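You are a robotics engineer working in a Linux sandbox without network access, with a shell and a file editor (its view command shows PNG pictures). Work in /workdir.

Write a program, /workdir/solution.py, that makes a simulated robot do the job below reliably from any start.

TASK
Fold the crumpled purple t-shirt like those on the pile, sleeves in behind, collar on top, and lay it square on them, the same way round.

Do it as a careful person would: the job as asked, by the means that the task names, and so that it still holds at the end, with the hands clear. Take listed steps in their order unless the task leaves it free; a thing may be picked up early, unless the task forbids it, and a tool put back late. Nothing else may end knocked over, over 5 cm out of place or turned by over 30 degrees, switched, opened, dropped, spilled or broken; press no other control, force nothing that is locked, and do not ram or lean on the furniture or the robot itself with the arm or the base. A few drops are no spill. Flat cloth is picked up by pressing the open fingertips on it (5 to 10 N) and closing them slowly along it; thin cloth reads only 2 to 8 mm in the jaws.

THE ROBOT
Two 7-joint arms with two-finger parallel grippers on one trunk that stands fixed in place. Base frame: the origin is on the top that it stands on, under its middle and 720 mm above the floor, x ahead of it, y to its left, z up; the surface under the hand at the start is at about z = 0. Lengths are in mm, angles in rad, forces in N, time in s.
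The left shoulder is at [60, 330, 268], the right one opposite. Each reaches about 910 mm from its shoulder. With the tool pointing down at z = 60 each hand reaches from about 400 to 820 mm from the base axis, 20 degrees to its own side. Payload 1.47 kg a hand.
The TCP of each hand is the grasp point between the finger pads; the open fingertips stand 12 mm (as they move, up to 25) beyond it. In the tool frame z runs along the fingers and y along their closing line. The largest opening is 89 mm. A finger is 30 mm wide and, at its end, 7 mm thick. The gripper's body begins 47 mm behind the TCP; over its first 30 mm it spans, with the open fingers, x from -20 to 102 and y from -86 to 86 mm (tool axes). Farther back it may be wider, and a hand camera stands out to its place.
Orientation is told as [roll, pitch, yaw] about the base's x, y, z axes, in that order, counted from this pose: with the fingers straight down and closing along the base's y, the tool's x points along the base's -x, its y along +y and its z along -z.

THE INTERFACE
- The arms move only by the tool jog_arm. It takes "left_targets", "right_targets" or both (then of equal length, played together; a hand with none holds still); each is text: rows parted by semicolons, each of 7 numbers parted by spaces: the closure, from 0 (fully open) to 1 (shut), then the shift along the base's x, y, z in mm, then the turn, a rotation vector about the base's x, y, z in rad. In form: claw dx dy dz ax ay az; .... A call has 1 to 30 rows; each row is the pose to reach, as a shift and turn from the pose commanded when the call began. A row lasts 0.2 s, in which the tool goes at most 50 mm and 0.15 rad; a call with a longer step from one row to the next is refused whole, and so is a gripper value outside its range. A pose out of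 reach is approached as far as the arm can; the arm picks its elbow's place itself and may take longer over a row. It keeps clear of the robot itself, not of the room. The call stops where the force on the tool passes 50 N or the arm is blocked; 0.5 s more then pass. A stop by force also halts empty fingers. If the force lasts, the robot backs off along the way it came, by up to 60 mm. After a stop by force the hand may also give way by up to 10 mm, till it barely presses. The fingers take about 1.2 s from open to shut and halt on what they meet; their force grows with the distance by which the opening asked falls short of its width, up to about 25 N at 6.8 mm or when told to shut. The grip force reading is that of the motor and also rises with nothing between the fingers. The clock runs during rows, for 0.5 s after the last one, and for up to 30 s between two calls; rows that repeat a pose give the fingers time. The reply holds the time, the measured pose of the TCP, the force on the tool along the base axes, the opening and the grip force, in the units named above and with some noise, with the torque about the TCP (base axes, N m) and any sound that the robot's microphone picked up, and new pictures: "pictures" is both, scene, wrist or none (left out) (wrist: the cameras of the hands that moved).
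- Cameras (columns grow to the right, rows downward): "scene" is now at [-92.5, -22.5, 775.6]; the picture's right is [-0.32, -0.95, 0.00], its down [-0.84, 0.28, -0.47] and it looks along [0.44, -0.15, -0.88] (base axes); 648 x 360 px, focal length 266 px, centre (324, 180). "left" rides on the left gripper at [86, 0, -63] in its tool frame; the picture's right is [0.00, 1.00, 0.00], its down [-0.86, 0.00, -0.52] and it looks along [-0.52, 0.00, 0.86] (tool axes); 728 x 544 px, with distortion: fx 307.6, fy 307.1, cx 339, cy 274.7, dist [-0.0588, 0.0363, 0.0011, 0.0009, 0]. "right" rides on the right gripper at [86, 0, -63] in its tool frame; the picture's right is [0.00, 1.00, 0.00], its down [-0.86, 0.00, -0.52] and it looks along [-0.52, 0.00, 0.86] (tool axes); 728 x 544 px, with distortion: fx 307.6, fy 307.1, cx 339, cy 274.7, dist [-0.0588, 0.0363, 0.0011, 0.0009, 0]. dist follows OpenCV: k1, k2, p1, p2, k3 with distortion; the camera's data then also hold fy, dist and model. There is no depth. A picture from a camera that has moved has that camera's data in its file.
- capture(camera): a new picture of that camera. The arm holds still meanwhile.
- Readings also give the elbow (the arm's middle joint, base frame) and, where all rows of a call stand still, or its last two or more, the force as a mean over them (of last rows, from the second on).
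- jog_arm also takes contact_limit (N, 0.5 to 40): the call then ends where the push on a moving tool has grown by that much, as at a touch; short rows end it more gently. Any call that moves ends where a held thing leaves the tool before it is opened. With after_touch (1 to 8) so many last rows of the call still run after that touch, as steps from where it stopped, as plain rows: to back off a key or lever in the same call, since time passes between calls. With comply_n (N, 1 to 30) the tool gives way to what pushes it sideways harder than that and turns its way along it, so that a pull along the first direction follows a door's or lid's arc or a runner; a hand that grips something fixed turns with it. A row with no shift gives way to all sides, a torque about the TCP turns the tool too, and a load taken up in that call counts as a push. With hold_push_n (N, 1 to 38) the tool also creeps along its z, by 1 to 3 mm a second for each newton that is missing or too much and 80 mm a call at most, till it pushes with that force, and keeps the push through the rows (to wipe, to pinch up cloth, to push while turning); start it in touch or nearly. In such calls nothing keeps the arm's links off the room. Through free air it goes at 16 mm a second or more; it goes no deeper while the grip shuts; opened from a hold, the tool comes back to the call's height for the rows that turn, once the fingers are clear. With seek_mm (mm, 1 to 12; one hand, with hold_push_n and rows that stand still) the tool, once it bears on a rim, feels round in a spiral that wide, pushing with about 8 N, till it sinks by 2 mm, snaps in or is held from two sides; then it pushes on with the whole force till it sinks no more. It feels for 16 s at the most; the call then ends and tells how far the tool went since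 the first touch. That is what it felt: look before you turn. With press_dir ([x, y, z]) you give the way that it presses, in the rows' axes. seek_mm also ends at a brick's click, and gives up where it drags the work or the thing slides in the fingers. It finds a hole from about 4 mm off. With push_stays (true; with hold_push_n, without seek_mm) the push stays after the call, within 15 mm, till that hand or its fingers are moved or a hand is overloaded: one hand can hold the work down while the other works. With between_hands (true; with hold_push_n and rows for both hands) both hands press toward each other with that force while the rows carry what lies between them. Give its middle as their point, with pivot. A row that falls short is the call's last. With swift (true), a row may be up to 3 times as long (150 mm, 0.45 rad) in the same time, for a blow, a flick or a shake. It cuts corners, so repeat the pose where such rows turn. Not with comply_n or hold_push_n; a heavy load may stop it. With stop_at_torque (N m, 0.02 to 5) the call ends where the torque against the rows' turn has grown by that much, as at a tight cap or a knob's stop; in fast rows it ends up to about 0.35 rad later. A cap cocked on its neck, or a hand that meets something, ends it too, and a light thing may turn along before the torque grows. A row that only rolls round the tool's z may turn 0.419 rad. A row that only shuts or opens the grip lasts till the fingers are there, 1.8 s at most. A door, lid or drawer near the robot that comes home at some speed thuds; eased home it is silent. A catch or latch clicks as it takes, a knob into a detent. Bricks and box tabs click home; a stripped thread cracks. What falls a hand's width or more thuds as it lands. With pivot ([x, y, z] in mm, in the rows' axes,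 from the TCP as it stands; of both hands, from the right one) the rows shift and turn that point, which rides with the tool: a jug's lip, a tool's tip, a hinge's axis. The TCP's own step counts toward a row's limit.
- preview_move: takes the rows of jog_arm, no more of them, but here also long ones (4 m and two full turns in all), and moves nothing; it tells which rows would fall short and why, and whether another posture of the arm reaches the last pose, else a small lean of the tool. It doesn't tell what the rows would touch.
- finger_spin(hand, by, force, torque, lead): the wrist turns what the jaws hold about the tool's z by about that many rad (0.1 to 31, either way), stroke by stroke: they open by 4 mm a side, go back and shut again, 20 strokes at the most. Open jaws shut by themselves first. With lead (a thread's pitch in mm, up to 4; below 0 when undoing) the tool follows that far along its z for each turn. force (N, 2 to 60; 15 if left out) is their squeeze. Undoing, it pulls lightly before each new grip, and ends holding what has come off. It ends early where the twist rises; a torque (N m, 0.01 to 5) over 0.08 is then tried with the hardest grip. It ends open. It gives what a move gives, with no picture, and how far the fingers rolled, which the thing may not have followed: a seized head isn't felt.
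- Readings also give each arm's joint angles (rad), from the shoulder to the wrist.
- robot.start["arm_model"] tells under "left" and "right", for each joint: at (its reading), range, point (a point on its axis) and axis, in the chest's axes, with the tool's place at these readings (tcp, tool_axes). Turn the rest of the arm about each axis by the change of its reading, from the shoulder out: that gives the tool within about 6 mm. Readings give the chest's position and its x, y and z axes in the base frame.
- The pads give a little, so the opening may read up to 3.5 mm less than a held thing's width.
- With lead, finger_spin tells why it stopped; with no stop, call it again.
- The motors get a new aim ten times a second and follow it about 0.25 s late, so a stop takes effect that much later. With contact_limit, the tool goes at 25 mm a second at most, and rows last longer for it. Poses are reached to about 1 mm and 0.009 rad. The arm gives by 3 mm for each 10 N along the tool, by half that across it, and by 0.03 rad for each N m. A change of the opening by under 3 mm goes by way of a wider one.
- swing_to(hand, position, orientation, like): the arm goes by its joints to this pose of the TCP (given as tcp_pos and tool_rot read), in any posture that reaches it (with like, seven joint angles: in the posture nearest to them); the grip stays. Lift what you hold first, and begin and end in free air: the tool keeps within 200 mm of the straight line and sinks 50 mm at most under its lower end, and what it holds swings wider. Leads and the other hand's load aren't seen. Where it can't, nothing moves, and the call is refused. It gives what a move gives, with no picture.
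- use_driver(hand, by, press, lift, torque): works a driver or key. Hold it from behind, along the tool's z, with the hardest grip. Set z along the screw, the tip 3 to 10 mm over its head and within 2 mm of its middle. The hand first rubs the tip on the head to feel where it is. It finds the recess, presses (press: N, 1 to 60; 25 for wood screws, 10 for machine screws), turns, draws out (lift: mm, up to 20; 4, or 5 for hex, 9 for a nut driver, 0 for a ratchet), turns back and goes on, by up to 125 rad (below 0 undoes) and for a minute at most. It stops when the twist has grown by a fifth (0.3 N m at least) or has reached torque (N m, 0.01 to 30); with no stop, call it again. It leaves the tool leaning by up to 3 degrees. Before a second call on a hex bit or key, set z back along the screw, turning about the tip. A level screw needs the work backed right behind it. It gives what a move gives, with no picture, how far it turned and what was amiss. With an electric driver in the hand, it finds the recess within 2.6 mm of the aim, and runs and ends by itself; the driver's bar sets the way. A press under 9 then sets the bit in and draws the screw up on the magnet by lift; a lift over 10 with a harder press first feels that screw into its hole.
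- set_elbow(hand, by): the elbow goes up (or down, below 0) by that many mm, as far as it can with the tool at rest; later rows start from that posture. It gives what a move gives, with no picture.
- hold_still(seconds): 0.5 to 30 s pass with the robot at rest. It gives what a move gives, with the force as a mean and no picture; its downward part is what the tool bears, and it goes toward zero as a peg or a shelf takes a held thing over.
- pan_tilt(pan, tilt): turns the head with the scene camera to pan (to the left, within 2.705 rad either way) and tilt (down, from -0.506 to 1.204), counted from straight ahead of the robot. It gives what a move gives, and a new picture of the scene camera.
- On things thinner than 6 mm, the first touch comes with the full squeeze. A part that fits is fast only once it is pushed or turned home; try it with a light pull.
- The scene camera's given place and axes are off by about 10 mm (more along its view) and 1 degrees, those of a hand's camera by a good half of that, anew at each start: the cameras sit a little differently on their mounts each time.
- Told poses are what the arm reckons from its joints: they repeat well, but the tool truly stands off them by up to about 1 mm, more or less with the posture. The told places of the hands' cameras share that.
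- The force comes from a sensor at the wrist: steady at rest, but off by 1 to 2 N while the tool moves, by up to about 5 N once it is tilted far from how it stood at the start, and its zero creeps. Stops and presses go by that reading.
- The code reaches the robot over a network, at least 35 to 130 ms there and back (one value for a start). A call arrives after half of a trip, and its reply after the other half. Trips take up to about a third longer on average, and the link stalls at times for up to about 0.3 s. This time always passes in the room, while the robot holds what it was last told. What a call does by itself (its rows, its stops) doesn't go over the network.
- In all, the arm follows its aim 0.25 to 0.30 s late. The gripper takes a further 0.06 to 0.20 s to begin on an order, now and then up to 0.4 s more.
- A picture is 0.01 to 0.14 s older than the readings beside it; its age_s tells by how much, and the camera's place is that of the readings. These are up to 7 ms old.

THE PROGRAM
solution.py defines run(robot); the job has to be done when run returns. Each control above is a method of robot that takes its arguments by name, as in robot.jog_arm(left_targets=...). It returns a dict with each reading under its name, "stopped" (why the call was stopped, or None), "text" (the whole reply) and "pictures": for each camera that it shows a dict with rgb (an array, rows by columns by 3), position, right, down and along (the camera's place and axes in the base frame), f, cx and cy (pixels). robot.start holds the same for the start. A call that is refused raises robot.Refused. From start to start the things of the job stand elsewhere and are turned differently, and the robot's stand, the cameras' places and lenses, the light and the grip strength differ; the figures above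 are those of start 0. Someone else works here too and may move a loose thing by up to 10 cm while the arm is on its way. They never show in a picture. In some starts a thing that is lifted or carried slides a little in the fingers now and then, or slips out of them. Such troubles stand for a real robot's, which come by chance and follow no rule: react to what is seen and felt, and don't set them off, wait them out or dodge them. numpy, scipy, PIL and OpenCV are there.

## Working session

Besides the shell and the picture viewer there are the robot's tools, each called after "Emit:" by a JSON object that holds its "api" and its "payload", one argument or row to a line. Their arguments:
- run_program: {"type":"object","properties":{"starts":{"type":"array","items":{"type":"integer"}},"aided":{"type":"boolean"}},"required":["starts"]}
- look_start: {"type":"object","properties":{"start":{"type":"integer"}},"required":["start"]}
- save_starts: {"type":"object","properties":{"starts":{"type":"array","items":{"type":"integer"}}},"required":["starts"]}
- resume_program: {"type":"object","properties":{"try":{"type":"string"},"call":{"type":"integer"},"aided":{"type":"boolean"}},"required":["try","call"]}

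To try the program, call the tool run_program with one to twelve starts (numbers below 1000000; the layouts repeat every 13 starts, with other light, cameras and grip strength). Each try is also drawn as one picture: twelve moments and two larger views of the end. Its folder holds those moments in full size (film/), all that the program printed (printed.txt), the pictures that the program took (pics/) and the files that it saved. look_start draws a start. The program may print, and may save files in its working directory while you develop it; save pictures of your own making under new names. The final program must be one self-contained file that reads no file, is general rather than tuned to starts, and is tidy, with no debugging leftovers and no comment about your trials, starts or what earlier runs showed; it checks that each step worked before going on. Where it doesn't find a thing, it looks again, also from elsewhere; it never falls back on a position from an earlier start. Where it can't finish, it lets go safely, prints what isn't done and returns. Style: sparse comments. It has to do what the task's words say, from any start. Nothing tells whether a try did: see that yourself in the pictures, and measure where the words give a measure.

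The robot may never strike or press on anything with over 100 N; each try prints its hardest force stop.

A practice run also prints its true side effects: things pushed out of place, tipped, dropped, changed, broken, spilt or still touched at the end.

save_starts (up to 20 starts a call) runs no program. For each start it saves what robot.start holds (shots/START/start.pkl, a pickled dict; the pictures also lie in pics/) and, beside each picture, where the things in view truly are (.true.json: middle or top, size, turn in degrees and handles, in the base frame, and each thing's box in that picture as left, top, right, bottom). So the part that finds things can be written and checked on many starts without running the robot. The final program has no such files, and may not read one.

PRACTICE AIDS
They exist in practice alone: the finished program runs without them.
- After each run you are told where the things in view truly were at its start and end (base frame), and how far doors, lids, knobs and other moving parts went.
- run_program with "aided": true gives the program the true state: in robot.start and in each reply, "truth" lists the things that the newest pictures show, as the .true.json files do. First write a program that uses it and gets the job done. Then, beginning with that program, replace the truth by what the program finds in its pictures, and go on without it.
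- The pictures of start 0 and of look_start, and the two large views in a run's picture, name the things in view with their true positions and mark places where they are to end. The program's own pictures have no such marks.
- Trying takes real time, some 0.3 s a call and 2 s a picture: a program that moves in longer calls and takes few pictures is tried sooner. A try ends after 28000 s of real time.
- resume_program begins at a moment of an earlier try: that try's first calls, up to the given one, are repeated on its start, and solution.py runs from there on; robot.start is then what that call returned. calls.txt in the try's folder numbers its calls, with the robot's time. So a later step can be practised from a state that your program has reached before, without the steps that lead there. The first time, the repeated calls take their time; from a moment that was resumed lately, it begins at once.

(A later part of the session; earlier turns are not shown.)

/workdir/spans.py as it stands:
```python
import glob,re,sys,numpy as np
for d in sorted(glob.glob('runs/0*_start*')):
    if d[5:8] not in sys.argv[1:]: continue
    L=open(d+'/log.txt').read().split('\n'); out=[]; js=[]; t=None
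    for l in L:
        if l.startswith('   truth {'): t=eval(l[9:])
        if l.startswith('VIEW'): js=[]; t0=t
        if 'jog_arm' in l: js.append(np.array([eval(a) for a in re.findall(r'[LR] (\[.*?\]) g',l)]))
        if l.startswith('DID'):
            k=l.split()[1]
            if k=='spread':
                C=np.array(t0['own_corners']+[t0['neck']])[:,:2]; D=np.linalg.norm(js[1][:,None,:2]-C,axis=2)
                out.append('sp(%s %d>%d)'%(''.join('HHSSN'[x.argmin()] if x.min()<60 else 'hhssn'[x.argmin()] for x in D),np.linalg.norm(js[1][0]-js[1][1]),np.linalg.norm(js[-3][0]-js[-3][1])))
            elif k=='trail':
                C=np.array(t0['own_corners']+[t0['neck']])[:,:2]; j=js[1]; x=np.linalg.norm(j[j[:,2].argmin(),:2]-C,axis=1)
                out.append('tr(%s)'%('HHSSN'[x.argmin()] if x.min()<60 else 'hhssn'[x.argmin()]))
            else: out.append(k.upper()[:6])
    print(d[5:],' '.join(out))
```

```bash
cd /workdir && cat src/c_plan.py
```

```text
SHOULDER_PINCHES, HEM_PINCHES = ((130, -58), (100, -46), (128, -80)), ((150, -448), (135, -440), (150, -425))
WAIST_PINCH, SIDE_PINCH, SIDE_TOP = (153, WAIST), 110, -51
WORK_SPOTS, HANGING = np.array([[240, 60], [240, -60]]), np.array([340, 0])
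TRAIL = patch((-570, -420, -150, 0), (30, 90, 80, 15))
SPREAD = (np.array([[-1], [1]]) * [228, 189, 150, 140, 70, 0, 90]).reshape(-1, 1), np.tile(
    [-135, -223, -280, -350, -345, -300, -260], 2)[:, None]
FLANKS = np.repeat([-188, -145, 145, 188], 2)[:, None], np.tile([WAIST - 25, WAIST + 15], 4)[:, None]
FLAT = patch((-LENGTH, -230, -210, -117, -39, 0), (HALF_WIDTH, HALF_WIDTH, 212, 267, 148, 56))
HALVED, SLEEVES = patch((-250, 0), (HALF_WIDTH, HALF_WIDTH)), patch((-205, -120, -50), (212, 262, HALF_WIDTH))
SPREAD_GRIPS = np.array(list(itertools.product((0, 60), (1, -1), (np.pi / 2, -np.pi / 2), (np.pi / 2, -np.pi / 2))))
GRIPS = np.array([(way, *cameras) for way in (1, -1) for cameras in ((0, np.pi), (0, 0), (np.pi, np.pi))])
FLAT_GRIPS = np.array([(heap, *grip) for heap in (0, 90) for grip in GRIPS])
SIDE_GRIPS = np.array(list(itertools.product((1, -1), (1, -1), (0, np.pi), (0, np.pi))))


class Room:
    """Where cloth may lie: on the table, clear of the robot, the pile and whatever else is there."""

    def __init__(self, table, things, pile):
        self.inside, self.clear = depth_in(table), -depth_in(things)
        self.off_pile = -depth_in(hull_mask(box(pile, PILE_HALF)))
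        self.firm = (self.inside > 22) & (self.off_pile > 55)

    def relief(self, points):
        return PILE_TOP * (sample(self.off_pile, points) < 25)

    def bare(self, points):
        return (sample(self.inside, points) > 20).all() and (sample(self.off_pile, points) > 25).all()

    def cost(self, firm, loose):
        """Firm points must lie flat and free; loose ones may droop over an edge or touch something."""
        costs = (excess(sample(self.inside, firm), 10, -35) + excess(sample(self.clear, firm), 30, -3)
                 + excess(sample(self.off_pile, firm), 40, 3),
                 excess(sample(self.inside, loose), 10, -90) + excess(sample(self.clear, loose), 25, -30)
                 + np.clip((35 - sample(self.off_pile, loose)) / 60, 0, 1))
        return sum(c.max(0) + c.mean(0) for c in costs)

    def brink(self, points):
        """Penalises letting go of cloth at the table's edge."""
        return excess(sample(self.inside, points), 35, 15).max(0)

    def drop_risk(self, a, b):
        """Penalises carrying cloth beyond the table's edge, or against the robot's own pole."""
        way = np.linspace(*np.broadcast_arrays(a, b), 5)
        return (excess(sample(self.inside, way), 20, -120) + excess(norm(way), 130, 65)).max(0)


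def awkward(a, b):
    """A rough measure of how hard it is to pinch these two points."""
    def cost(*points):
        reach = [norm(p - shoulder[:2]) for p, shoulder in zip(points, SHOULDERS)]
        return (sum(excess(r, 600, 790) + excess(r, 260, 170) for r in reach)
                + excess(unit(points[LEFT] - points[RIGHT])[..., 1], 0.3, -0.5))
    return np.minimum(cost(a, b), cost(b, a)) + sum(excess(p[..., 0], 160, 60) for p in (a, b))


def search(rng, ground, strain, choices, rough):
    """The least sum of ground(place) and strain(place, *choice), its place and its choice; rough guesses the strain."""
    x = rng.uniform([80, -700, -np.pi], [800, 700, np.pi], (12000, 3))
    place = Pose(x[:, :2], x[:, 2])
    x = np.repeat(x[np.argsort(ground(place) + rough(place))[:400]], 3, 0)
    pick = rng.integers(len(choices), size=len(x))
    for scale in (45, 30, 20, 12, 6, 0):
        place = Pose(x[:, :2], x[:, 2])
        cost = ground(place) + strain(place, *choices[pick].T)
        best = np.repeat(np.argsort(cost)[:25], 14)
        fresh = np.arange(len(best)) % 14 > 0
        x = x[best] + column(fresh) * rng.normal(size=(len(best), 3)) * [scale, scale, scale / 250]
        pick = np.where(fresh & (rng.random(len(x)) < 0.2), rng.integers(len(choices), size=len(x)), pick[best])
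    return cost.min(), Pose(x[0, :2], x[0, 2]), choices[pick[0]]


def viewpoint(points, z, height, avoid=None, hands=BOTH):
    """The hand and the states from which its camera sees these points best."""
    middle = (points.min(0) + points.max(0)) / 2
    camera, slant = (g.ravel() for g in np.meshgrid(np.arange(36) * np.pi / 18, (0, 0.2, 0.4, 0.6)))
    ahead, lean = heading(camera), 0.26 + slant
    back = height * np.tan(slant) + 86 * np.cos(lean) - 88 * np.sin(lean)
    level = z + height - 86 * np.sin(lean) - 88 * np.cos(lean)
    cost = excess(np.abs((points - middle) @ ahead.T).max(0) / height, 0.3, 0.55) + slant
    if avoid is not None:
        cost = cost + 2 * (np.cos(camera - avoid) > -0.3)
    choices = []
    for h in hands:
        state = one(h, middle - column(back) * ahead, level, camera, column(lean) * ahead)
        total = cost + effort((h,), [state], pinch=False) + excess(norm(Arm(h, state[:, h]).extra_lean), 0, 0.15)
        total += norm(middle - SHOULDERS[h, :2]) / 2000
        choices.append((total.min(), h, state[total.argmin()]))
    return min(choices, key=lambda choice: choice[0])[1:]


def either(way, a, b, z, cameras, ease=0):
    """States with the left hand at a and the right at b, or the reverse; ease turns them toward side by side."""
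    middle, half = (a + b) / 2, column(way) * (a - b) / 2
    skew = axis_of(half, -half) - np.pi / 2
    half = column(norm(half)) * heading(np.pi / 2 + skew - ease * (skew - np.clip(skew, -0.6, 0.6)))
    return two(middle + half, middle - half, z, cameras)


def bent(place, s, l, bend):
    """Points of a trail that bows sideways."""
    return place(s - 4 * bend * l / 570 * (1 + l / 570), l)


def trail_keys(hand, end, z, middle, place, camera, bend):
    """One hand lifts the shirt by an end until it hangs free, and lays it down in a line."""
    def key(at, z):
        swung = wrap(bearing(at - SHOULDERS[hand, :2]) - bearing(end - SHOULDERS[hand, :2]))
        return one(hand, at, z, camera + swung)
    return ([key(end, z), key((end + middle) / 2, max(z, 200)), key(middle, 600)]
            + [key(bent(place, 0, l, bend), z) for l, z in ((-570, 600), (-560, 540), (-370, 355), (-185, 185), (0, 18))])


def lay_keys(ends, middle, span, length, relief, place, way, *cameras, heap=0, short=0):
    """Both hands lift the shirt by two spots until that length hangs free, and lay it flat.

    Where room is scarce, some of it heaps up at the lower end (heap) or at the held end (short).
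    """
    centre, half = (ends[0] + ends[1]) / 2, (ends[0] - ends[1]) / 2
    middle = middle + unit(HANGING - middle) * min(norm(HANGING - middle), 100)
    top, slack = length + 85, min(span / norm(2 * half), 1)
    lift = [either(way, at + k * half, at - k * half, z, cameras, ease=ease) for at, k, z, ease in
            ((centre, 1, 0, 0), ((centre + middle) / 2, slack, 0.43 * top, 0.5), (middle, slack, top, 1))]
    across = np.where(place.s[..., 1] < 0, -span / 2, span / 2)
    length = length - heap
    first = relief(place(0, -length))
    last = np.max([relief(place(k * across, l)) for k in (-1, -0.5, 0, 0.5, 1) for l in (-short, -short - 50)], 0)
    lay = ((-length - 15, top), (-length - 15, length + 25 + first), (25 - length, length - 40 + first),
           (-short - last, 18 + last + short), (-short - last, 18 + last))
    return lift + [two(place(across, l), place(-across, l), z, cameras) for l, z in lay]


def turned_over(place, way):
    """Whether lay_keys turns the shirt over, if the first of its ends is at +s with the cloth toward -l."""
    return (way > 0) == (place.s[..., 1] < 0)


def pinch_effort(place, spots, room):
    """The effort of pinching the two spots (s, l) of a shirt laid at each of these places."""
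    a, b = (place(*spot)[..., None, :] for spot in spots)
    return np.minimum(effort(BOTH, [either(GRIPS[:, 0], a, b, 0, GRIPS.T[1:])], room.relief).min(-1), 4)


def mirrored(spot):
    return spot, (-spot[0], spot[1])


def side_keys(shirt, fold, top, target, side, way, *cameras):
    """Both hands lift the halved shirt along one side's crease; laid down to and fro, both sides end underneath."""
    def key(pose, s, z, ease=0):
        return either(way, pose(side * s, top), pose(side * s, fold + 22), z, cameras, ease=ease)
    lay = ((45, 400), (45, 365), (-150, 165), (88, 16))
    return ([key(shirt, *k) for k in ((SIDE_PINCH, 0), (90, 100), (0, PILE_TOP + 400, 1))]
            + [key(target, s, PILE_TOP + height) for s, height in lay])


def push_keys(hand, pile, axis, distance):
    """The open fingers push the pile along one of its own axes."""
    way = column(np.sign(distance)) * (pile.s, pile.l)[axis]
    touch = pile.at - way * (PILE_HALF[axis] + 15)
    return [one(hand, touch + way * column(d), -6, bearing(-way)) for d in (-30, np.abs(distance))]


def push_cost(hand, pile, axis, distance):
    keys = push_keys(hand, pile, axis, distance)
    slant = sum(excess(np.abs(Arm(hand, key[..., hand, :]).axes[..., 2, 1]), 0.03, 0.14) for key in keys)
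    return np.where(np.abs(distance) < 1, 0, effort((hand,), keys, pinch=False) + slant + 0.1)


def stacking_effort(pile):
    target = Pose(pile.at[..., None, :], pile.angle).shifted(0, PILE_HALF[1])
    return effort(BOTH, side_keys(target, WAIST, SIDE_TOP, target, *SIDE_GRIPS.T)[3:], pinch=False)


def out_of_reach(pile):
    return stacking_effort(pile).min(-1)


def in_the_way(pile):
    """How much the pile crowds the place where both hands can lay a shirt out."""
    gaps = [norm(np.maximum(np.abs(pile.local(spot)) - PILE_HALF, 0)) for spot in WORK_SPOTS]
    return np.maximum(165 - np.array(gaps), 0).mean(0) / 27


def plan_pushes(pile, table, things, trouble):
    """The pushes (axis, distance) that lessen the trouble with the pile's place; none if that is small."""
    best = (trouble(pile) - 1.0, [])
    if best[0] < 0:
        return []
    inside, clear = depth_in(table), -depth_in(things)
    steps = np.arange(-450, 451, 15.0)
    shifts = np.array(list(itertools.product(steps, steps)))
    s, l = patch(PILE_HALF[1] * np.array([-1, 1]), PILE_HALF[:1].repeat(2))
    for order in ((0, 1), (1, 0)):
        stops = [pile.shifted(*(shifts * k).T) for k in ((0, 0), np.eye(2)[order[0]], (1, 1))]
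        swept = np.concatenate([Pose(a.at + t * (b.at - a.at), pile.angle)(s, l)
                                for a, b in zip(stops, stops[1:]) for t in (0.35, 0.7, 1)])
        cost = (excess(sample(inside, swept), -5, -25) + excess(sample(clear, swept), 35, 5)).max(0)
        cost += np.abs(shifts).sum(1) / 800
        keep = np.argsort(cost)[:600]
        cost, moves, stops = cost[keep], shifts[keep], [Pose(stop.at[keep], pile.angle) for stop in stops]
        for axis, *legs in zip(order, stops, stops[1:]):
            for start, sign in zip(legs, (1, -1)):
                cost += np.min([push_cost(h, start, axis, sign * moves[:, axis]) for h in BOTH], 0)
        cost += trouble(stops[-1])
        if cost.min() < best[0]:
            best = (cost.min(), [(axis, moves[cost.argmin(), axis]) for axis in order if moves[cost.argmin(), axis]])
    print('dock', best)
    return best[1]
```

```bash
cd /workdir && cat src/d_job.py
```

```text
ROUNDS, CLAW, THINNEST, HOVER, HARDEST = 24, 0.5, 1.2, 170, 2.8
STIFF = 12  # So far, in mm, four layers of cloth go on along leaning fingers before they hang.


def raised(state, mm):
    return state + [0, 0, mm, 0, 0, 0]


def fingers(state):
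    return np.array([Arm(h, state[h]).axes[:, 2] for h in BOTH])


class Job:
    def __init__(self, robot):
        self.body = Body(robot)
        self.errors = np.zeros((2, 6))
        self.seen = np.zeros((NX, NY), bool)
        self.pile = self.home = self.expected = None
        self.pushes, self.laid_by = [], []
        self.on_pile = self.missed = False
        self.setbacks, self.trails_due = 0, 1
        self.last_step = None
        self.rng = np.random.default_rng(0)

    # Looking

    def picture(self, hand):
        pic = self.body.call('capture', camera=HANDS[hand])['pictures'][HANDS[hand]]
        return remounted(pic, self.errors[hand])

    def look(self, points, z, height, avoid=None, hands=BOTH):
        """A picture of these points from above, and the bearing of its camera."""
        hand, state = viewpoint(points, z, height, avoid, hands)
        self.body.travel(state)
        return self.picture(hand), state[hand, 3]

    def map_table(self, pics):
        for pic in pics:
            view = View([pic], 0)
            self.seen |= morph(view.kind == GREEN, cv2.MORPH_OPEN, 6) | view.cloth
        top = pieces(morph(self.seen, cv2.MORPH_CLOSE, 25), 1e5)
        if not top:
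            raise Failed('the table was not seen')
        self.table = hull_mask(GRID[top[0]])
        robot = np.any([norm(GRID - at) < r for at, r in zip((*SHOULDERS[:, :2], 0), (64, 64, 52))], 0)
        self.things = robot | (~top[0] & (depth_in(self.table) > 45))

    def scan(self):
        """Where the head camera sees purple cloth, the largest piece first."""
        self.body.travel(ASIDE)
        pics = [self.body.call('pan_tilt', pan=pan, tilt=1.0)['pictures']['scene'] for pan in (-0.6, 0.6)]
        self.map_table(pics)
        cloth = np.any([View([pic], 25).cloth for pic in pics], 0)
        return [GRID[part] for part in pieces(cloth & self.table, 4000)]

    def survey(self):
        """Calibrates the hand cameras, and finds the table, the pile and the shirt."""
        shots = [(h, self.body.robot.start['pictures'][HANDS[h]]) for h in BOTH]
        parts = self.scan()
        self.body.grip(BOTH, [CLAW])
        shots += [(h, self.picture(h)) for h in BOTH]
        middle = np.mean([part.mean(0) for part in parts[:2]] or [(400, 0)], 0)
        for h in BOTH:
            toward, avoid = middle - SHOULDERS[h, :2], None
            target = SHOULDERS[h, :2] + unit(toward) * np.clip(norm(toward), 380, 540)
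            for height in (500, 400):
                try:
                    pic, avoid = self.look(target + np.outer([1, -1], unit(toward) * 250), 0, height, avoid, (h,))
                    shots.append((h, pic))
                except Failed as trouble:
                    print(trouble)
        self.errors = mount_errors(shots)
        pics = [remounted(pic, self.errors[h]) for h, pic in shots]
        self.map_table(pics)
        pile, quality = max((find_pile(View([pic], 35)) for pic in pics), key=lambda fit: fit[1])
        if not any(map(self.locate_pile, ([box(pile, PILE_HALF)] if quality > 0.5 else []) + parts)):
            raise Failed('the pile was not found')
        self.expected = self.off_pile(parts)

    def off_pile(self, parts):
        rests = [part[(np.abs(self.pile.local(part)) > PILE_HALF + 45).any(1)] for part in parts]
        return max(rests, key=len) if any(len(rest) > 500 for rest in rests) else None

    def locate_pile(self, points=None):
        """Looks for the pile about these points, or where it last stood."""
        points, avoid = box(self.pile, PILE_HALF) if points is None else points, None
        for _ in range(3):
            pic, avoid = self.look(points, PILE_TOP, 330, avoid)
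            pose, quality = find_pile(View([pic], 35))
            if quality > 0.5 and norm(pose.at - points.mean(0)) < 50:
                self.pile = pose
                return True
            if quality > 0.4:
                points, avoid = box(pose, PILE_HALF), None
        return False

    def find_shirt(self):
        """A view that shows the whole shirt and no other cloth, or None."""
        free = self.table & ~morph(self.things, cv2.MORPH_DILATE, 12)
        for spot in ((420, 0), (420, 0), (300, 420), (300, -420)):
            if self.expected is None:
                self.expected = self.off_pile(self.scan())
            pics, points = [], spot + np.array([[200, 200], [-200, -200]]) if self.expected is None else self.expected
            for height in (np.clip(0.9 * np.ptp(points, axis=0).max(), 340, 520), 420, 420):
                pics.append(self.look(points, 0, height)[0])
                if (View(pics[-1:], 35).kind == GREEN)[hull_mask(box(self.pile, PILE_HALF - 20))].mean() > 0.06:
                    self.locate_pile()
                view = View(pics, 6).single_out(self.pile, free)
                if not view.cuts:
                    break
                points = GRID[view.cuts[0]]
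            self.expected = GRID[view.cloth] if view.cloth.any() else None
            if self.expected is not None:
                return view
        return None

    # Handling

    def pinch(self, hands, state, view, claw=CLAW, least=THINNEST):
        above = raised(state, HOVER)
        if len(hands) == 2:
            above[:, :2] += np.outer(SIDES, unit(state[LEFT, :2] - state[RIGHT, :2])) * 35
        self.body.travel(above)
        bare = View([self.picture(hands[0])], view.z).kind == GREEN
        if (bare & (depth_in(view.cloth) > 16)).sum() * RES ** 2 > 2500:
            raise Failed('the shirt has moved')
        self.body.glide(hands, [raised(state, 85), raised(state, 35), raised(state, 5)], claw, step=45)
        self.body.grip(hands, [*np.linspace(claw, 1, 4)[1:], 1], hold_push_n=6)
        if min(self.body.read(h, 'finger_gap') for h in hands) < least:
            raise Failed('a pinch caught too little cloth')

    def release(self, hands):
        self.body.grip(hands, [0.65])
        state = self.body.state()
        above = raised(state, 60)
        above[:, 2] = np.maximum(above[:, 2], HOVER)
        self.body.glide(hands, [raised(state, 50), above], step=45)

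    def room(self, things=False):
        return Room(self.table, self.things | things, self.pile)

    def plan_trail(self, hand, end, z, middle, cameras):
        room, bends = self.room(), (0, -110, 110)

        def lying(place, bend):
            ends = [bent(place, 0, l, bend) for l in (0, -430, -520)]
            return (room.cost(np.array(ends), bent(place, *TRAIL, bend)) + np.abs(bend) / 300
                    + (awkward(ends[0], ends[1]) + awkward(ends[0], ends[2])) / 2)

        def ground(place):
            return norm(place.at - end) / 3000 + room.drop_risk(middle, place(0, -570))

        def strain(place, camera, penalty, bend):
            keys = trail_keys(hand, end, z, middle, place, camera, bend)
            return lying(place, bend) + penalty + effort((hand,), keys, room.relief, z < 75)

        choices = np.array([(*camera, bend) for camera in cameras for bend in bends])
        cost, place, (camera, _, bend) = search(self.rng, ground, strain, choices,
                                                lambda place: np.min([lying(place, b) for b in bends], 0))
        return cost, hand, trail_keys(hand, end, z, middle, place, camera, bend), bent(place, *TRAIL, bend)[:, 0]

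    def lay_trail(self, hand, keys, footprint):
        self.expected, self.laid_by = footprint, keys[-1][hand:hand + 1, :2]
        self.body.glide((hand,), keys[:-4], step=40, rest=3)
        self.on_pile = False
        self.body.glide((hand,), keys[-4:])
        self.release((hand,))

    def trail(self, view, ends=None, z=0):
        """Lets the shirt hang out from one hand; what hung lowest before is likely a sleeve or a corner of the hem."""
        points, plans = GRID[view.cloth], []
        middle = points.mean(0).astype(float)
        ends = np.array(ends or loose_ends(view.cloth, self.room().firm))
        ranks = np.arange(len(ends), dtype=float)
        if len(self.laid_by):
            hung = norm(ends[:, None] - np.linspace(self.laid_by[0], self.laid_by[-1], 9)).min(1)
            ranks = 9 * (hung < 60) - hung / 60
        ranks += self.rng.uniform(0, min(self.setbacks, 4), len(ends))
        order = np.argsort(ranks)[:4]
        for rank, end in zip(ranks[order] - ranks.min(), ends[order]):
            turns = np.arange(8) * np.pi / 4
            cameras = np.stack([bearing(end - middle) + turns, 0.4 * np.abs(np.cos(turns))], 1)
            for h in BOTH:
                if norm(end - SHOULDERS[h, :2]) < 830:
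                    cost, *plan = self.plan_trail(h, end, z, middle, cameras)
                    plans.append((cost + 0.5 * rank, *plan))
            if plans and min(plan[0] for plan in plans) < 1.5 + 0.5 * rank:
                break
        if not plans:
            raise Failed('the shirt is out of reach')
        _, hand, keys, place = min(plans, key=lambda plan: plan[0])
        self.pinch((hand,), keys[0], view)
        self.lay_trail(hand, keys[1:], place)
        self.trails_due -= 1
        return True

    def pull(self):
        along = unit(self.body.read(LEFT, 'tcp_pos') - self.body.read(RIGHT, 'tcp_pos'))
        return (self.body.read(RIGHT, 'wrist_force') - self.body.read(LEFT, 'wrist_force')) @ along / 2

    def plan_spread(self, ends, middle, span, widest, keep_face):
        room = self.room()
        across, along = patch((-230, -135, 0), (185, 228, widest / 2))
        cases = [[(215 * k, -138), (12 * k, -298)] for k in (1, -1)] + [mirrored((150, -305))]

        def ground(place):
            return (norm(place(0, -200) - middle) / 3000 + room.brink(place(column([-145, 145]), -320))
                    + room.drop_risk(middle, place(0, -365)) + room.drop_risk(place(-200, -365), place(200, -365)))

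        def lying(place, short):
            return (room.cost(place(*SPREAD), place(across, np.minimum(along, -short))) + short / 200
                    + room.brink(place(column([-110, 110]), -40 - short)))

        def rough(place):
            return (np.min([lying(place, k) + awkward(place(widest / 2, -k), place(-widest / 2, -k)) for k in (0, 60)], 0)
                    + np.mean([awkward(place(*a), place(*b)) for a, b in cases], 0))

        def keys(width, place, short, *grip):
            return lay_keys(ends, middle, width, 350, room.relief, place, *grip, short=short)

        def strain(place, short, *grip):
            efforts = [effort(BOTH, keys(width, place, short, *grip), room.relief) for width in {span, widest}]
            return (lying(place, short) + 1.5 * np.max(efforts, 0) + 2.5 * keep_face * turned_over(place, grip[0])
                    + np.mean([pinch_effort(place, spots, room) for spots in cases], 0))

        _, place, choice = search(self.rng, ground, strain, SPREAD_GRIPS, rough)
        return place, lambda width: keys(width, place, *choice)

    def spread(self, view):
        """Lifts the shirt by two far ends, if possible by its sleeves, draws it taut and lays it down."""
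        middle, room, pairs = GRID[view.cloth].mean(0).astype(float), self.room(), []
        chests = view.keycaps()[:1]
        for ends in itertools.permutations(loose_ends(view.cloth, room.firm), 2):
            spots = [chest.local(np.array(ends)) for chest in chests]
            sleeves = any((np.abs(spot - [[250, 15], [-250, 15]]) < [110, 80]).all() for spot in spots)
            span = 0.97 * norm(ends[0] - ends[1])
            far = span > (490 if self.trails_due > 0 else 400 + 40 * self.trails_due) and ends[0][1] > ends[1][1]
            if (sleeves or far) and not all(any(norm(end - held) < 60 for held in self.laid_by) for end in ends):
                pairs.append((30 * awkward(*ends) - span - 250 * sleeves, ends, span, sleeves))
        for _, ends, span, sleeves in sorted(pairs, key=lambda pair: pair[0])[:2]:
            widest = max(span, min(span + 130, 545))
            place, keys_for = self.plan_spread(ends, middle, span, widest, sleeves)
            keys = keys_for(span)
            if effort(BOTH, keys, room.relief) < HARDEST:
                break
        else:
            return False
        self.pinch(BOTH, keys[0], view)
        self.expected = place(*patch((-350, 0), (150, 280)))[:, 0]
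        self.body.glide(BOTH, keys[1:4], step=38, rest=4)
        slack = self.pull()
        while span < widest - 5 and self.pull() < slack + 0.7:
            span = min(span + 20, widest)
            keys = keys_for(span)
            self.body.glide(BOTH, keys[3:4], rest=2)
        self.body.glide(BOTH, keys[4:])
        self.release(BOTH)
        self.setbacks += 1
        self.laid_by, self.trails_due = keys[-1][:, :2], min(self.setbacks, 2)
        return True

    def lay(self, view, keys, footprint):
        self.pinch(BOTH, keys[0], view)
        self.expected, self.laid_by = footprint[:, 0], []
        self.body.glide(BOTH, keys[1:4], step=36, rest=4)
        self.body.glide(BOTH, keys[4:], step=30)
        self.release(BOTH)
        return True

    def plan_flat(self, shirt, spots, face_up):
        """Lifts the shirt by two spots (s, l) at its shoulders or its hem; face_up is a likelihood."""
        room, s, l = self.room(), norm(spots[0] - spots[1]) / 2, spots[:, 1].mean()
        by_hem = l < WAIST
        ends = shirt(*spots.T)[::-1 if by_hem else 1]
        length, other_end = (-l, SHOULDER_PINCHES[0]) if by_hem else (LENGTH + l, HEM_PINCHES[0])
        middle = shirt(0, WAIST)

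        def laid(place):
            return (place.reversed() if by_hem else place).shifted(0, -l)

        def lying(place, heap):
            across, along = FLAT
            along = np.minimum(along, -heap) if by_hem else np.maximum(along, heap - LENGTH)
            word = sample(room.off_pile, laid(place)(0, LETTERS))
            return (room.cost(laid(place)(*FLANKS), laid(place)(across, along)) + excess(word, 40, -40) + heap / 300
                    + room.drop_risk(middle, place(0, heap - length)))

        def rough(place):
            return (np.minimum(lying(place, 0), lying(place, 90)) + awkward(place(s, 0), place(-s, 0))
                    + awkward(*(laid(place)(*p) for p in mirrored(WAIST_PINCH))))

        def keys(place, heap, *grip):
            return lay_keys(ends, middle, 2 * s, length, room.relief, place, *grip, heap=heap)

        def strain(place, heap, *grip):
            down = np.where(turned_over(place, grip[0]), face_up, 1 - face_up)
            fold, again = (pinch_effort(laid(place), mirrored(p), room) for p in (WAIST_PINCH, other_end))
            return (lying(place, heap) + 1.5 * effort(BOTH, keys(place, heap, *grip), room.relief)
                    + (1 - down) * fold + down * (3.5 + again + heap / 40))

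        cost, place, choice = search(self.rng, lambda p: norm(laid(p)(0, WAIST) - middle) / 3000, strain, FLAT_GRIPS,
                                     rough)
        return cost, keys(place, *choice), laid(place)(*FLAT)

    def flatten(self, view):
        """Lays the shirt out flat, face up if it can, once its shoulders or its hem lie open."""
        options, plans, room = [], [], self.room()
        shoulders, hem = find_shoulders(view), find_hem(view)
        if shoulders and self.last_step != self.fold_half:
            key = sample(view.kind == YELLOW, shoulders(*patch((KEYCAP - 25, KEYCAP + 35), (30, 30)))).mean()
            # Where a side is folded over, its shoulder is free only near the neck.
            folded = uncovered(view, shoulders(column([110, 130]) * SIDES, -260)) > 0
            options.append((shoulders, [SHOULDER_PINCHES[int(skip):] for skip in folded], float(key > 0.1)))
        if hem:
            word = sample(view.white, hem(*patch((LETTERS - 15, LETTERS + 15), (45, 45)))).mean()
            hidden = len(self.laid_by) and not (view.yellow & view.cloth).any()
            options.append((hem, [HEM_PINCHES] * 2, 1 if word > 0.25 else 0.5 if hidden else 0))
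        for shirt, choices, face_up in options:
            usable = [[(k * s, l) for s, l in spots if room.bare(shirt(k * s, l))] for k, spots in zip(SIDES, choices)]
            if all(usable):
                plans.append(self.plan_flat(shirt, np.array([spots[0] for spots in usable]), face_up))
        for _, keys, footprint in sorted(plans, key=lambda plan: plan[0]):
            if effort(BOTH, keys, room.relief) < HARDEST:
                return self.lay(view, keys, footprint)
        return False

    def dock(self):
        """Where the pile will stand once it is within reach, and what it sweeps on its way there."""
        pushes, stop, swept = plan_pushes(self.pile, self.table, self.things, out_of_reach), self.pile, False
        for axis, distance in pushes:
            start, stop = stop, stop.shifted(*np.eye(2)[axis] * distance)
            swept = swept | hull_mask(np.vstack([box(start, PILE_HALF + 10), box(stop, PILE_HALF + 10)]))
        return stop, swept

    def fold_half(self, view):
        """Lifts the shirt by both sides of its waist, and lays it down with its lower half behind the chest."""
        found = find_face(view)
        if found is None:
            return False
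        shirt, edges = found
        pile, swept = self.dock()
        room, target = self.room(swept), pile.shifted(0, PILE_HALF[1])
        ends, middle = shirt(edges + [21, -21], WAIST), shirt(0, WAIST)
        choices = np.array([(*a, *b) for a in GRIPS[:3, 1:] for b in SIDE_GRIPS[np.argsort(stacking_effort(pile))[:4]]])

        def laid(place):
            return place.reversed().shifted(0, -WAIST)

        def ground(place):
            return (room.cost(laid(place)(*HALVED), laid(place)(*SLEEVES)) + norm(place.at - middle) / 3000
                    + room.drop_risk(middle, place(0, WAIST)))

        def keys(place, *cameras):
            way = np.where(turned_over(place, 1), -1, 1)
            return lay_keys(ends, middle, norm(ends[0] - ends[1]), -WAIST, room.relief, place, way, *cameras)

        def strain(place, *choice):
            return (1.5 * effort(BOTH, keys(place, *choice[:2]), room.relief)
                    + effort(BOTH, side_keys(laid(place), WAIST, SIDE_TOP, target, *choice[2:])))

        _, place, choice = search(self.rng, ground, strain, choices, lambda p: awkward(p(150, -60), p(-150, -60)))
        if effort(BOTH, keys(place, *choice[:2]), room.relief) > HARDEST or not room.bare(ends):
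            return False
        return self.lay(view, keys(place, *choice[:2]), laid(place)(*patch((-250, 0), (260, 260))))

    def push(self, axis, distance):
        hand = min(BOTH, key=lambda h: push_cost(h, self.pile, axis, distance))
        start, stop = push_keys(hand, self.pile, axis, distance)
        self.body.travel(raised(start, HOVER))
        self.body.grip((hand,), [0])
        self.body.glide((hand,), [raised(start, 60), start], step=45)
        self.body.glide((hand,), [stop], step=16)
        back = stop + 20 * join(heading(stop[:, 3]), [0, 0, 0, 0])
        self.body.glide((hand,), [back, raised(back, HOVER)], step=45)
        self.pile = self.pile.shifted(*np.eye(2)[axis] * distance)
        if self.on_pile:
            self.pile = find_packet(self.view_packet(), self.pile)[1]
        else:
            self.locate_pile()

    def move_pile(self, view, trouble):
        pushes = plan_pushes(self.pile, self.table, self.things | view.cloth, trouble)
        for axis, distance in pushes:
            self.home = self.home or self.pile
            self.pushes.append(axis)
            self.push(axis, distance)
        return bool(pushes)

    def make_room(self, view):
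        return not self.pushes and self.move_pile(view, lambda pile: in_the_way(pile) + out_of_reach(pile) / 99)

    def fold_sides(self, view):
        """Carries the halved shirt to the pile, and folds its sides under as it lays it there."""
        found = find_half(view)
        if found is None:
            return False
        self.locate_pile()
        self.move_pile(view, out_of_reach)
        shirt, fold, top = found
        target = self.pile.shifted(0, 5 - (fold + top) / 2)
        s, l = shirt.local(GRID[view.cloth]).T
        edges = np.array([l[np.abs(s - side * SIDE_PINCH) < 4].max() for side in SIDE_GRIPS[:, 0]])
        # The upper pinch has to reach the hem as well, which ends the lower the longer the fold is.
        tops = np.minimum(edges - 19, SIDE_TOP + 1.5 * min(fold + 250, 0)) - 12 * self.missed
        costs = effort(BOTH, side_keys(shirt, fold, tops, target, *SIDE_GRIPS.T), self.room().relief)
        print('side', tops[costs.argmin()], costs)
        if costs.min() > HARDEST + 1:
            return False
        keys = side_keys(shirt, fold, tops[costs.argmin()], target, *SIDE_GRIPS[costs.argmin()])
        least, self.missed = THINNEST if self.missed else 3.5, True
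        self.pinch(BOTH, keys[0], view, 0.4, least)
        self.expected, self.missed = None, False
        keys = [key + STIFF * join(fingers(keys[0]) - fingers(key), [0, 0, 0]) for key in keys]
        self.body.glide(BOTH, keys[1:4], step=34, rest=3)
        self.on_pile = True
        self.body.glide(BOTH, keys[4:], step=28)
        self.release(BOTH)
        return True

    def view_packet(self):
        """The top of the pile, each end seen from straight above, so that raised corners don't distort it."""
        pics = [self.look(box(self.pile.shifted(0, l), PILE_HALF + 15), PILE_TOP, 380)[0] for l in (-110, 110)]
        return View(pics, PILE_TOP + 14, mosaic=True)

    def inspect(self, limit=1):
        """Whether the shirt lies neatly on the pile; if not, it is taken off again."""
        view = self.view_packet()
        view.cloth = find_packet(view, self.pile)[0]
        if untidiness(view, self.pile) <= limit:
            return True
        print('the shirt does not lie neatly on the pile')
        self.laid_by, self.trails_due = [], 2
        self.trail(view, [self.pile(s, l) for l in (-75, -20) for s in (65, -65)], PILE_TOP + 8)
        return False

    def pat(self):
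        """Presses down the two corners of the fold."""
        for side in (1, -1):
            spot, cameras = self.pile(side * 78, -88), np.arange(12) * np.pi / 6
            hand, state = min(((h, one(h, spot, PILE_TOP + 30, c)) for h in BOTH for c in cameras),
                              key=lambda choice: effort(choice[:1], choice[1:]))
            self.body.travel(raised(state, 120))
            self.body.glide((hand,), [raised(state, 45), state], 0.7, step=25)
            self.body.grip((hand,), [0.7] * 8, hold_push_n=5)
            self.body.glide((hand,), [raised(state, 120)], step=45)

    def return_pile(self):
        for axis in self.pushes[::-1] * 2:
            distance = self.pile.local(self.home.at)[axis]
            if abs(distance) > 22:
                self.push(axis, distance - 6 * np.sign(distance))
        if self.home and norm(self.pile.at - self.home.at) > 45:
            raise Failed('the pile is not back in its place')
        self.pushes, self.home = [], None

    def recover(self):
        """Lays down whatever still hangs from a hand, and lifts the hands clear."""
        body, state = self.body, self.body.state()
        holding = [h for h in BOTH if body.claws[h] > 0.9 and body.read(h, 'finger_gap') > 1.5 and state[h, 2] > 100]
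        if holding:
            hand = max(holding, key=lambda h: body.read(h, 'finger_gap'))
            try:
                if body.claws[1 - hand] > 0.9:
                    self.release((1 - hand,))
                body.travel(np.where(column(np.equal(BOTH, hand)), body.state(), ASIDE), detour=False)
                at, z, camera = state[hand, :2], *state[hand, 2:4]
                _, _, keys, place = self.plan_trail(hand, at, z, at, np.array([[camera, 0]]))
                return self.lay_trail(hand, keys[2:], place)
            except Failed as trouble:
                print(trouble)
        state = body.state()
        busy = tuple(h for h in BOTH if body.claws[h] > 0.9 or state[h, 2] < 120)
        for h in busy:
            try:
                self.release((h,))
            except Failed as trouble:
                print(trouble)

    def work(self):
        """Each round takes the furthest step that the shirt's state allows and that hasn't kept failing."""
        self.survey()
        steps = ((self.make_room, 1), (self.fold_sides, 2), (self.fold_half, 2), (self.flatten, 3), (self.spread, 3),
                 (self.trail, ROUNDS))
        tries = np.zeros(len(steps))
        for _ in range(ROUNDS):
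            try:
                if not self.on_pile:
                    view = self.find_shirt()
                    if view is None and self.inspect():
                        print('the shirt was not found')
                        break
                    for rank, (step, limit) in enumerate(steps if view else ()):
                        tries[rank] += 1
                        if tries[rank] <= limit and step(view):
                            tries[:rank], self.last_step = 0, step
                            break
                        tries[rank] -= 1
                if self.on_pile and self.inspect():
                    self.return_pile()
                    self.pat()
                    if self.inspect(1.2):
                        return
            except Failed as trouble:
                print(trouble)
                self.setbacks += 1
                self.recover()
        raise Failed('the shirt is not folded')


def run(robot):
    job = Job(robot)
    for stage in (job.work, job.return_pile, lambda: job.body.travel(ASIDE)):
        try:
            stage()
        except Failed as trouble:
            print(f'Not done: {trouble}')
            job.recover()
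```

```bash
cd /workdir && cat wall.sh && cat src/z_dbg.py && python spans.py 026 && ls
```

```text
sh build.sh; (python world.py a.png ${1-0 1 2 3 4 5} > /tmp/o1 2>&1 &  python world.py b.png ${2-7 8 9 10 11 12} > /tmp/o2 2>&1; wait); cat /tmp/o1 /tmp/o2 | sed 's/\[[^]]*\] -\?[0-9]* \[[^]]*\]//g; s/search/S/g; s/ground/g/g; s/np.float[0-9]*//g; s/side \[[^]]*\]//g; s/DID \([a-z_]*\) [0-9. ]*/\1 /g; s/Traceback.*line/TB/'
python -c "
import cv2,numpy as np
cv2.imwrite('v/c.png',np.vstack([cv2.imread('v/a.png'),cv2.imread('v/b.png')]))"


import os as _os, re as _re, time as _time, traceback as _tb
_LOG = open('log.txt', 'w')
np.set_printoptions(precision=2, suppress=True, linewidth=200)
def print(*a, **k):
    _LOG.write(' '.join(str(x) for x in a) + '\n'); _LOG.flush()
class _Spy:
    def __init__(s, r): s.r, s.start, s.Refused, s.n, s.truth = r, r.start, r.Refused, 0, r.start.get('truth')
    def __getattr__(s, name):
        def f(**k):
            t = _time.time()
            try: l = getattr(s.r, name)(**k)
            except s.Refused as e:
                print('   !! refused', name, e, {a: np.round(b, 2).tolist() for a, b in k.items() if isinstance(b, list)}); raise
            s.n += 1
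            if 'left_tcp_pos' in l:
                print(f"#{s.n} {name} real {_time.time()-t:.0f} t={l['time']}", *[f"{h[0].upper()} {l[h+'_tcp_pos']} g{l[h+'_finger_gap']} F{l[h+'_wrist_force']} q3={l[h+'_joint angles'][2]:.2f} q7={l[h+'_joint angles'][6]:.2f}" for h in HANDS], l.get('stopped') or '')
            extra = [x for x in l['text'].split('\n') if x and not _re.match(r'(time|(left|right)_(tcp|tool|wrist|ft|finger|grip|joint|elbow|mean)|chest|head pan|stopped in|(left|right) joints allow)', x)]
            if extra: print('   >>', ' | '.join(extra)[:400])
            if l.get('truth'):
                s.truth = l['truth']
                if l.get('pictures'):
                    for t in l['truth']:
                        if t['name'] == 'purple t-shirt': print('   truth', {a: t[a] for a in ('own_corners', 'neck', 'lies_open', 'top_z', 'corners')})
                        elif t['name'].startswith('folded'): print('   truth pile', t['centre'], t['yaw'])
            return l
        return f
_run = run
def run(robot):
    global SPY
    SPY = _Spy(robot)
    try: _run(SPY)
    except Exception: print(_tb.format_exc())
    print('cpu', _time.process_time())
def _logged(name, show):
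    f = globals()[name]
    def g(*a, **k):
        r = f(*a, **k); print(name, show(r, a)); return r
    globals()[name] = g
_logged('search', lambda r, a: f'{r[0]:.2f} ground {float(a[1](Pose(r[1].at[None], np.array([r[1].angle])))[0]):.2f} {r[1].at.round()} {np.degrees(r[1].angle):.0f} {r[2]}')
_logged('mount_errors', lambda r, a: r * [57, 57, 57, 1, 1, 1])
def _why(hands, keys, relief):
    out = []
    for i, k in enumerate(keys):
        k = k.reshape(2, 6); arms = [Arm(h, k[h]) for h in BOTH]
        t = {'clash': clash(*arms)}
        for h in hands:
            a = arms[h]; t['strain%d' % h] = a.strain; t['lean%d' % h] = (k[h, 2] < 75) * excess(norm(a.extra_lean), 0.1, 0.75)
            if relief: t['relief%d' % h] = excess((a.balls[9:12, 2] - RADII[9:12] - relief(a.balls[9:12])).min(), 18, -2) + excess(k[h, 2] - relief(k[h]), -10, -35)
            if i == 0: t['tilt%d' % h] = excess(abs(a.axes[2, 1]), 0.03, 0.3)
        out += [f'{i}:{n}={float(v):.1f}' + (f'(q7 {arms[int(n[-1])].joints[6]:.1f})' if n[:2] == 'st' else '') for n, v in t.items() if v > 0.5]
    return ' '.join(out)
_search, _effort = search, effort
def search(rng, ground, strain, choices, rough):
    global effort
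    r = _search(rng, ground, strain, choices, rough)
    if r[0] > 2:
        effort = lambda hands, keys, relief=None, pinch=True: (len(keys) > 1 and print('why', _why(hands, keys, relief)), _effort(hands, keys, relief, pinch))[1]
        strain(r[1], *r[2]); effort = _effort
    return r

for _n in ('find_shoulders', 'find_hem'):
    _logged(_n, lambda r, a: r and f'{r.at.round()} {np.degrees(r.angle):.0f}')
def _method(name):
    f = getattr(Job, name)
    def g(s, *a, **k):
        t = s.body.now['time']; r = f(s, *a, **k)
        if r: print('VIEW' if name == 'find_shirt' else 'DID', name, t, s.body.now['time'], len(r.eyes) if name == 'find_shirt' else '')
        return r
    setattr(Job, name, g)
for _n in ('find_shirt', 'trail', 'spread', 'flatten', 'fold_half', 'fold_sides', 'make_room'): _method(_n)
026_start101 MAKE_R tr(S) sp(HS 498>545) FLATTE FOLD_H FOLD_S
026_start114 MAKE_R tr(S) sp(HS 527>544) FLATTE FOLD_H FOLD_S tr(s) tr(H) tr(S) sp(HS 469>477) tr(n) tr(H) sp(Hn 477>486) tr(S) tr(s) sp(SS 433>461) tr(h) tr(S) sp(HS 460>486) tr(S) tr(H) FLATTE
026_start168 tr(S) sp(HS 511>538) FLATTE FLATTE FOLD_H FOLD_S
026_start28 tr(S) sp(SH 483>509) FLATTE FOLD_H FOLD_S
026_start35 tr(S) sp(SS 493>516) FOLD_H FOLD_S
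026_start52 tr(S) sp(SS 475>506) FLATTE FOLD_H sp(SS 373>384) sp(SS 358>372)
026_start57 tr(S) sp(HS 512>537) FLATTE FOLD_H FOLD_S
026_start73 tr(S) sp(HS 505>545) FLATTE FOLD_H FOLD_S
026_start81 MAKE_R tr(S) sp(SS 467>476) FLATTE FOLD_H FOLD_S
026_start86 tr(S) sp(HS 480>509) FLATTE FOLD_H FOLD_S
026_start88 tr(S) sp(HS 466>477) FLATTE FOLD_H tr(N) sp(Nh 416>426) tr(S) tr(S) sp(SH 476>502) tr(S) tr(H) sp(SH 500>508) tr(H) tr(N) sp(HN 443>453) tr(S) tr(h) sp(SH 415>463) tr(h) tr(n) sp(NH 454>502) tr(h) tr(N)
026_start94 MAKE_R tr(S) sp(SH 469>498) tr(s) sp(sH 494>521) tr(S) tr(s) sp(hS 424>473) tr(N) tr(H) FLATTE tr(S) sp(SS 412>461) tr(S) sp(SH 503>531) tr(N) tr(H) sp(NH 479>507) tr(H) tr(s) sp(Hs 482>512) tr(H) tr(s) sp(Hs 486>513)
big.py
build.sh
dev
dry5.py
dry7.py
dry8.py
dry9.py
ex
ex.sh
ext.py
fake.py
fin.py
fin2.py
gaps.py
half.py
half2.py
hmap.py
lg.sh
mkset.py
mkset2.py
mont.py
pics
pinches.py
pre.py
pre0.pkl
pre1.pkl
rec3.py
rec4.py
ridge.py
rounds.py
runs
set.pkl
shots
shoul.py
sides.py
sides2.py
solution.py
spans.py
src
src_015
src_016
src_019
src_020
src_021
start0
sub.py
summ.sh
t1.py
t2.py
t3.py
t4.py
t5.py
tcal.py
tcal2.py
tcal3.py
tools.py
trec.py
trec2.py
troom.py
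troom2.py
tsee.py
tv.py
v
waist.py
wall.sh
world.py
```

Emit:
{"api": "look_start", "payload": {
  "start": 94
}}

```text
time: 0.0
left_tcp_pos: [388.7, -51.6, 301.1]
left_tool_rot: [-0.002, -0.002, 0.0]
left_wrist_force: [0.0, 0.0, 0.0]
left_ft_torque: [0.0, 0.0, 0.0]
left_finger_gap: 88.9
left_grip_force: 0.0
left_joint angles: [0.74, 0.082, 0.126, 1.735, -0.01, 1.325, -2.274]
left_elbow: [111.9, 274.1, 556.0]
right_tcp_pos: [401.2, -410.2, 260.7]
right_tool_rot: [0.0, 0.0, 0.0]
right_wrist_force: [0.0, 0.0, 0.0]
right_ft_torque: [0.0, 0.0, 0.0]
right_finger_gap: 88.9
right_grip_force: 0.0
right_joint angles: [-0.787, -0.483, 0.471, 2.353, 0.225, 1.234, 2.704]
right_elbow: [10.0, -246.0, 548.9]
chest position: [0.3, 0.1, 268.0]
chest axes: [[1.0, 0.0, 0.0], [0.0, 1.0, 0.0], [0.0, 0.0, 1.0]]
head pan, tilt: [-0.513, 1.19]
pictures: runs/027_start94/pics/000_scene.png, runs/027_start94/pics/000_right.png, runs/027_start94/pics/000_left.png
```

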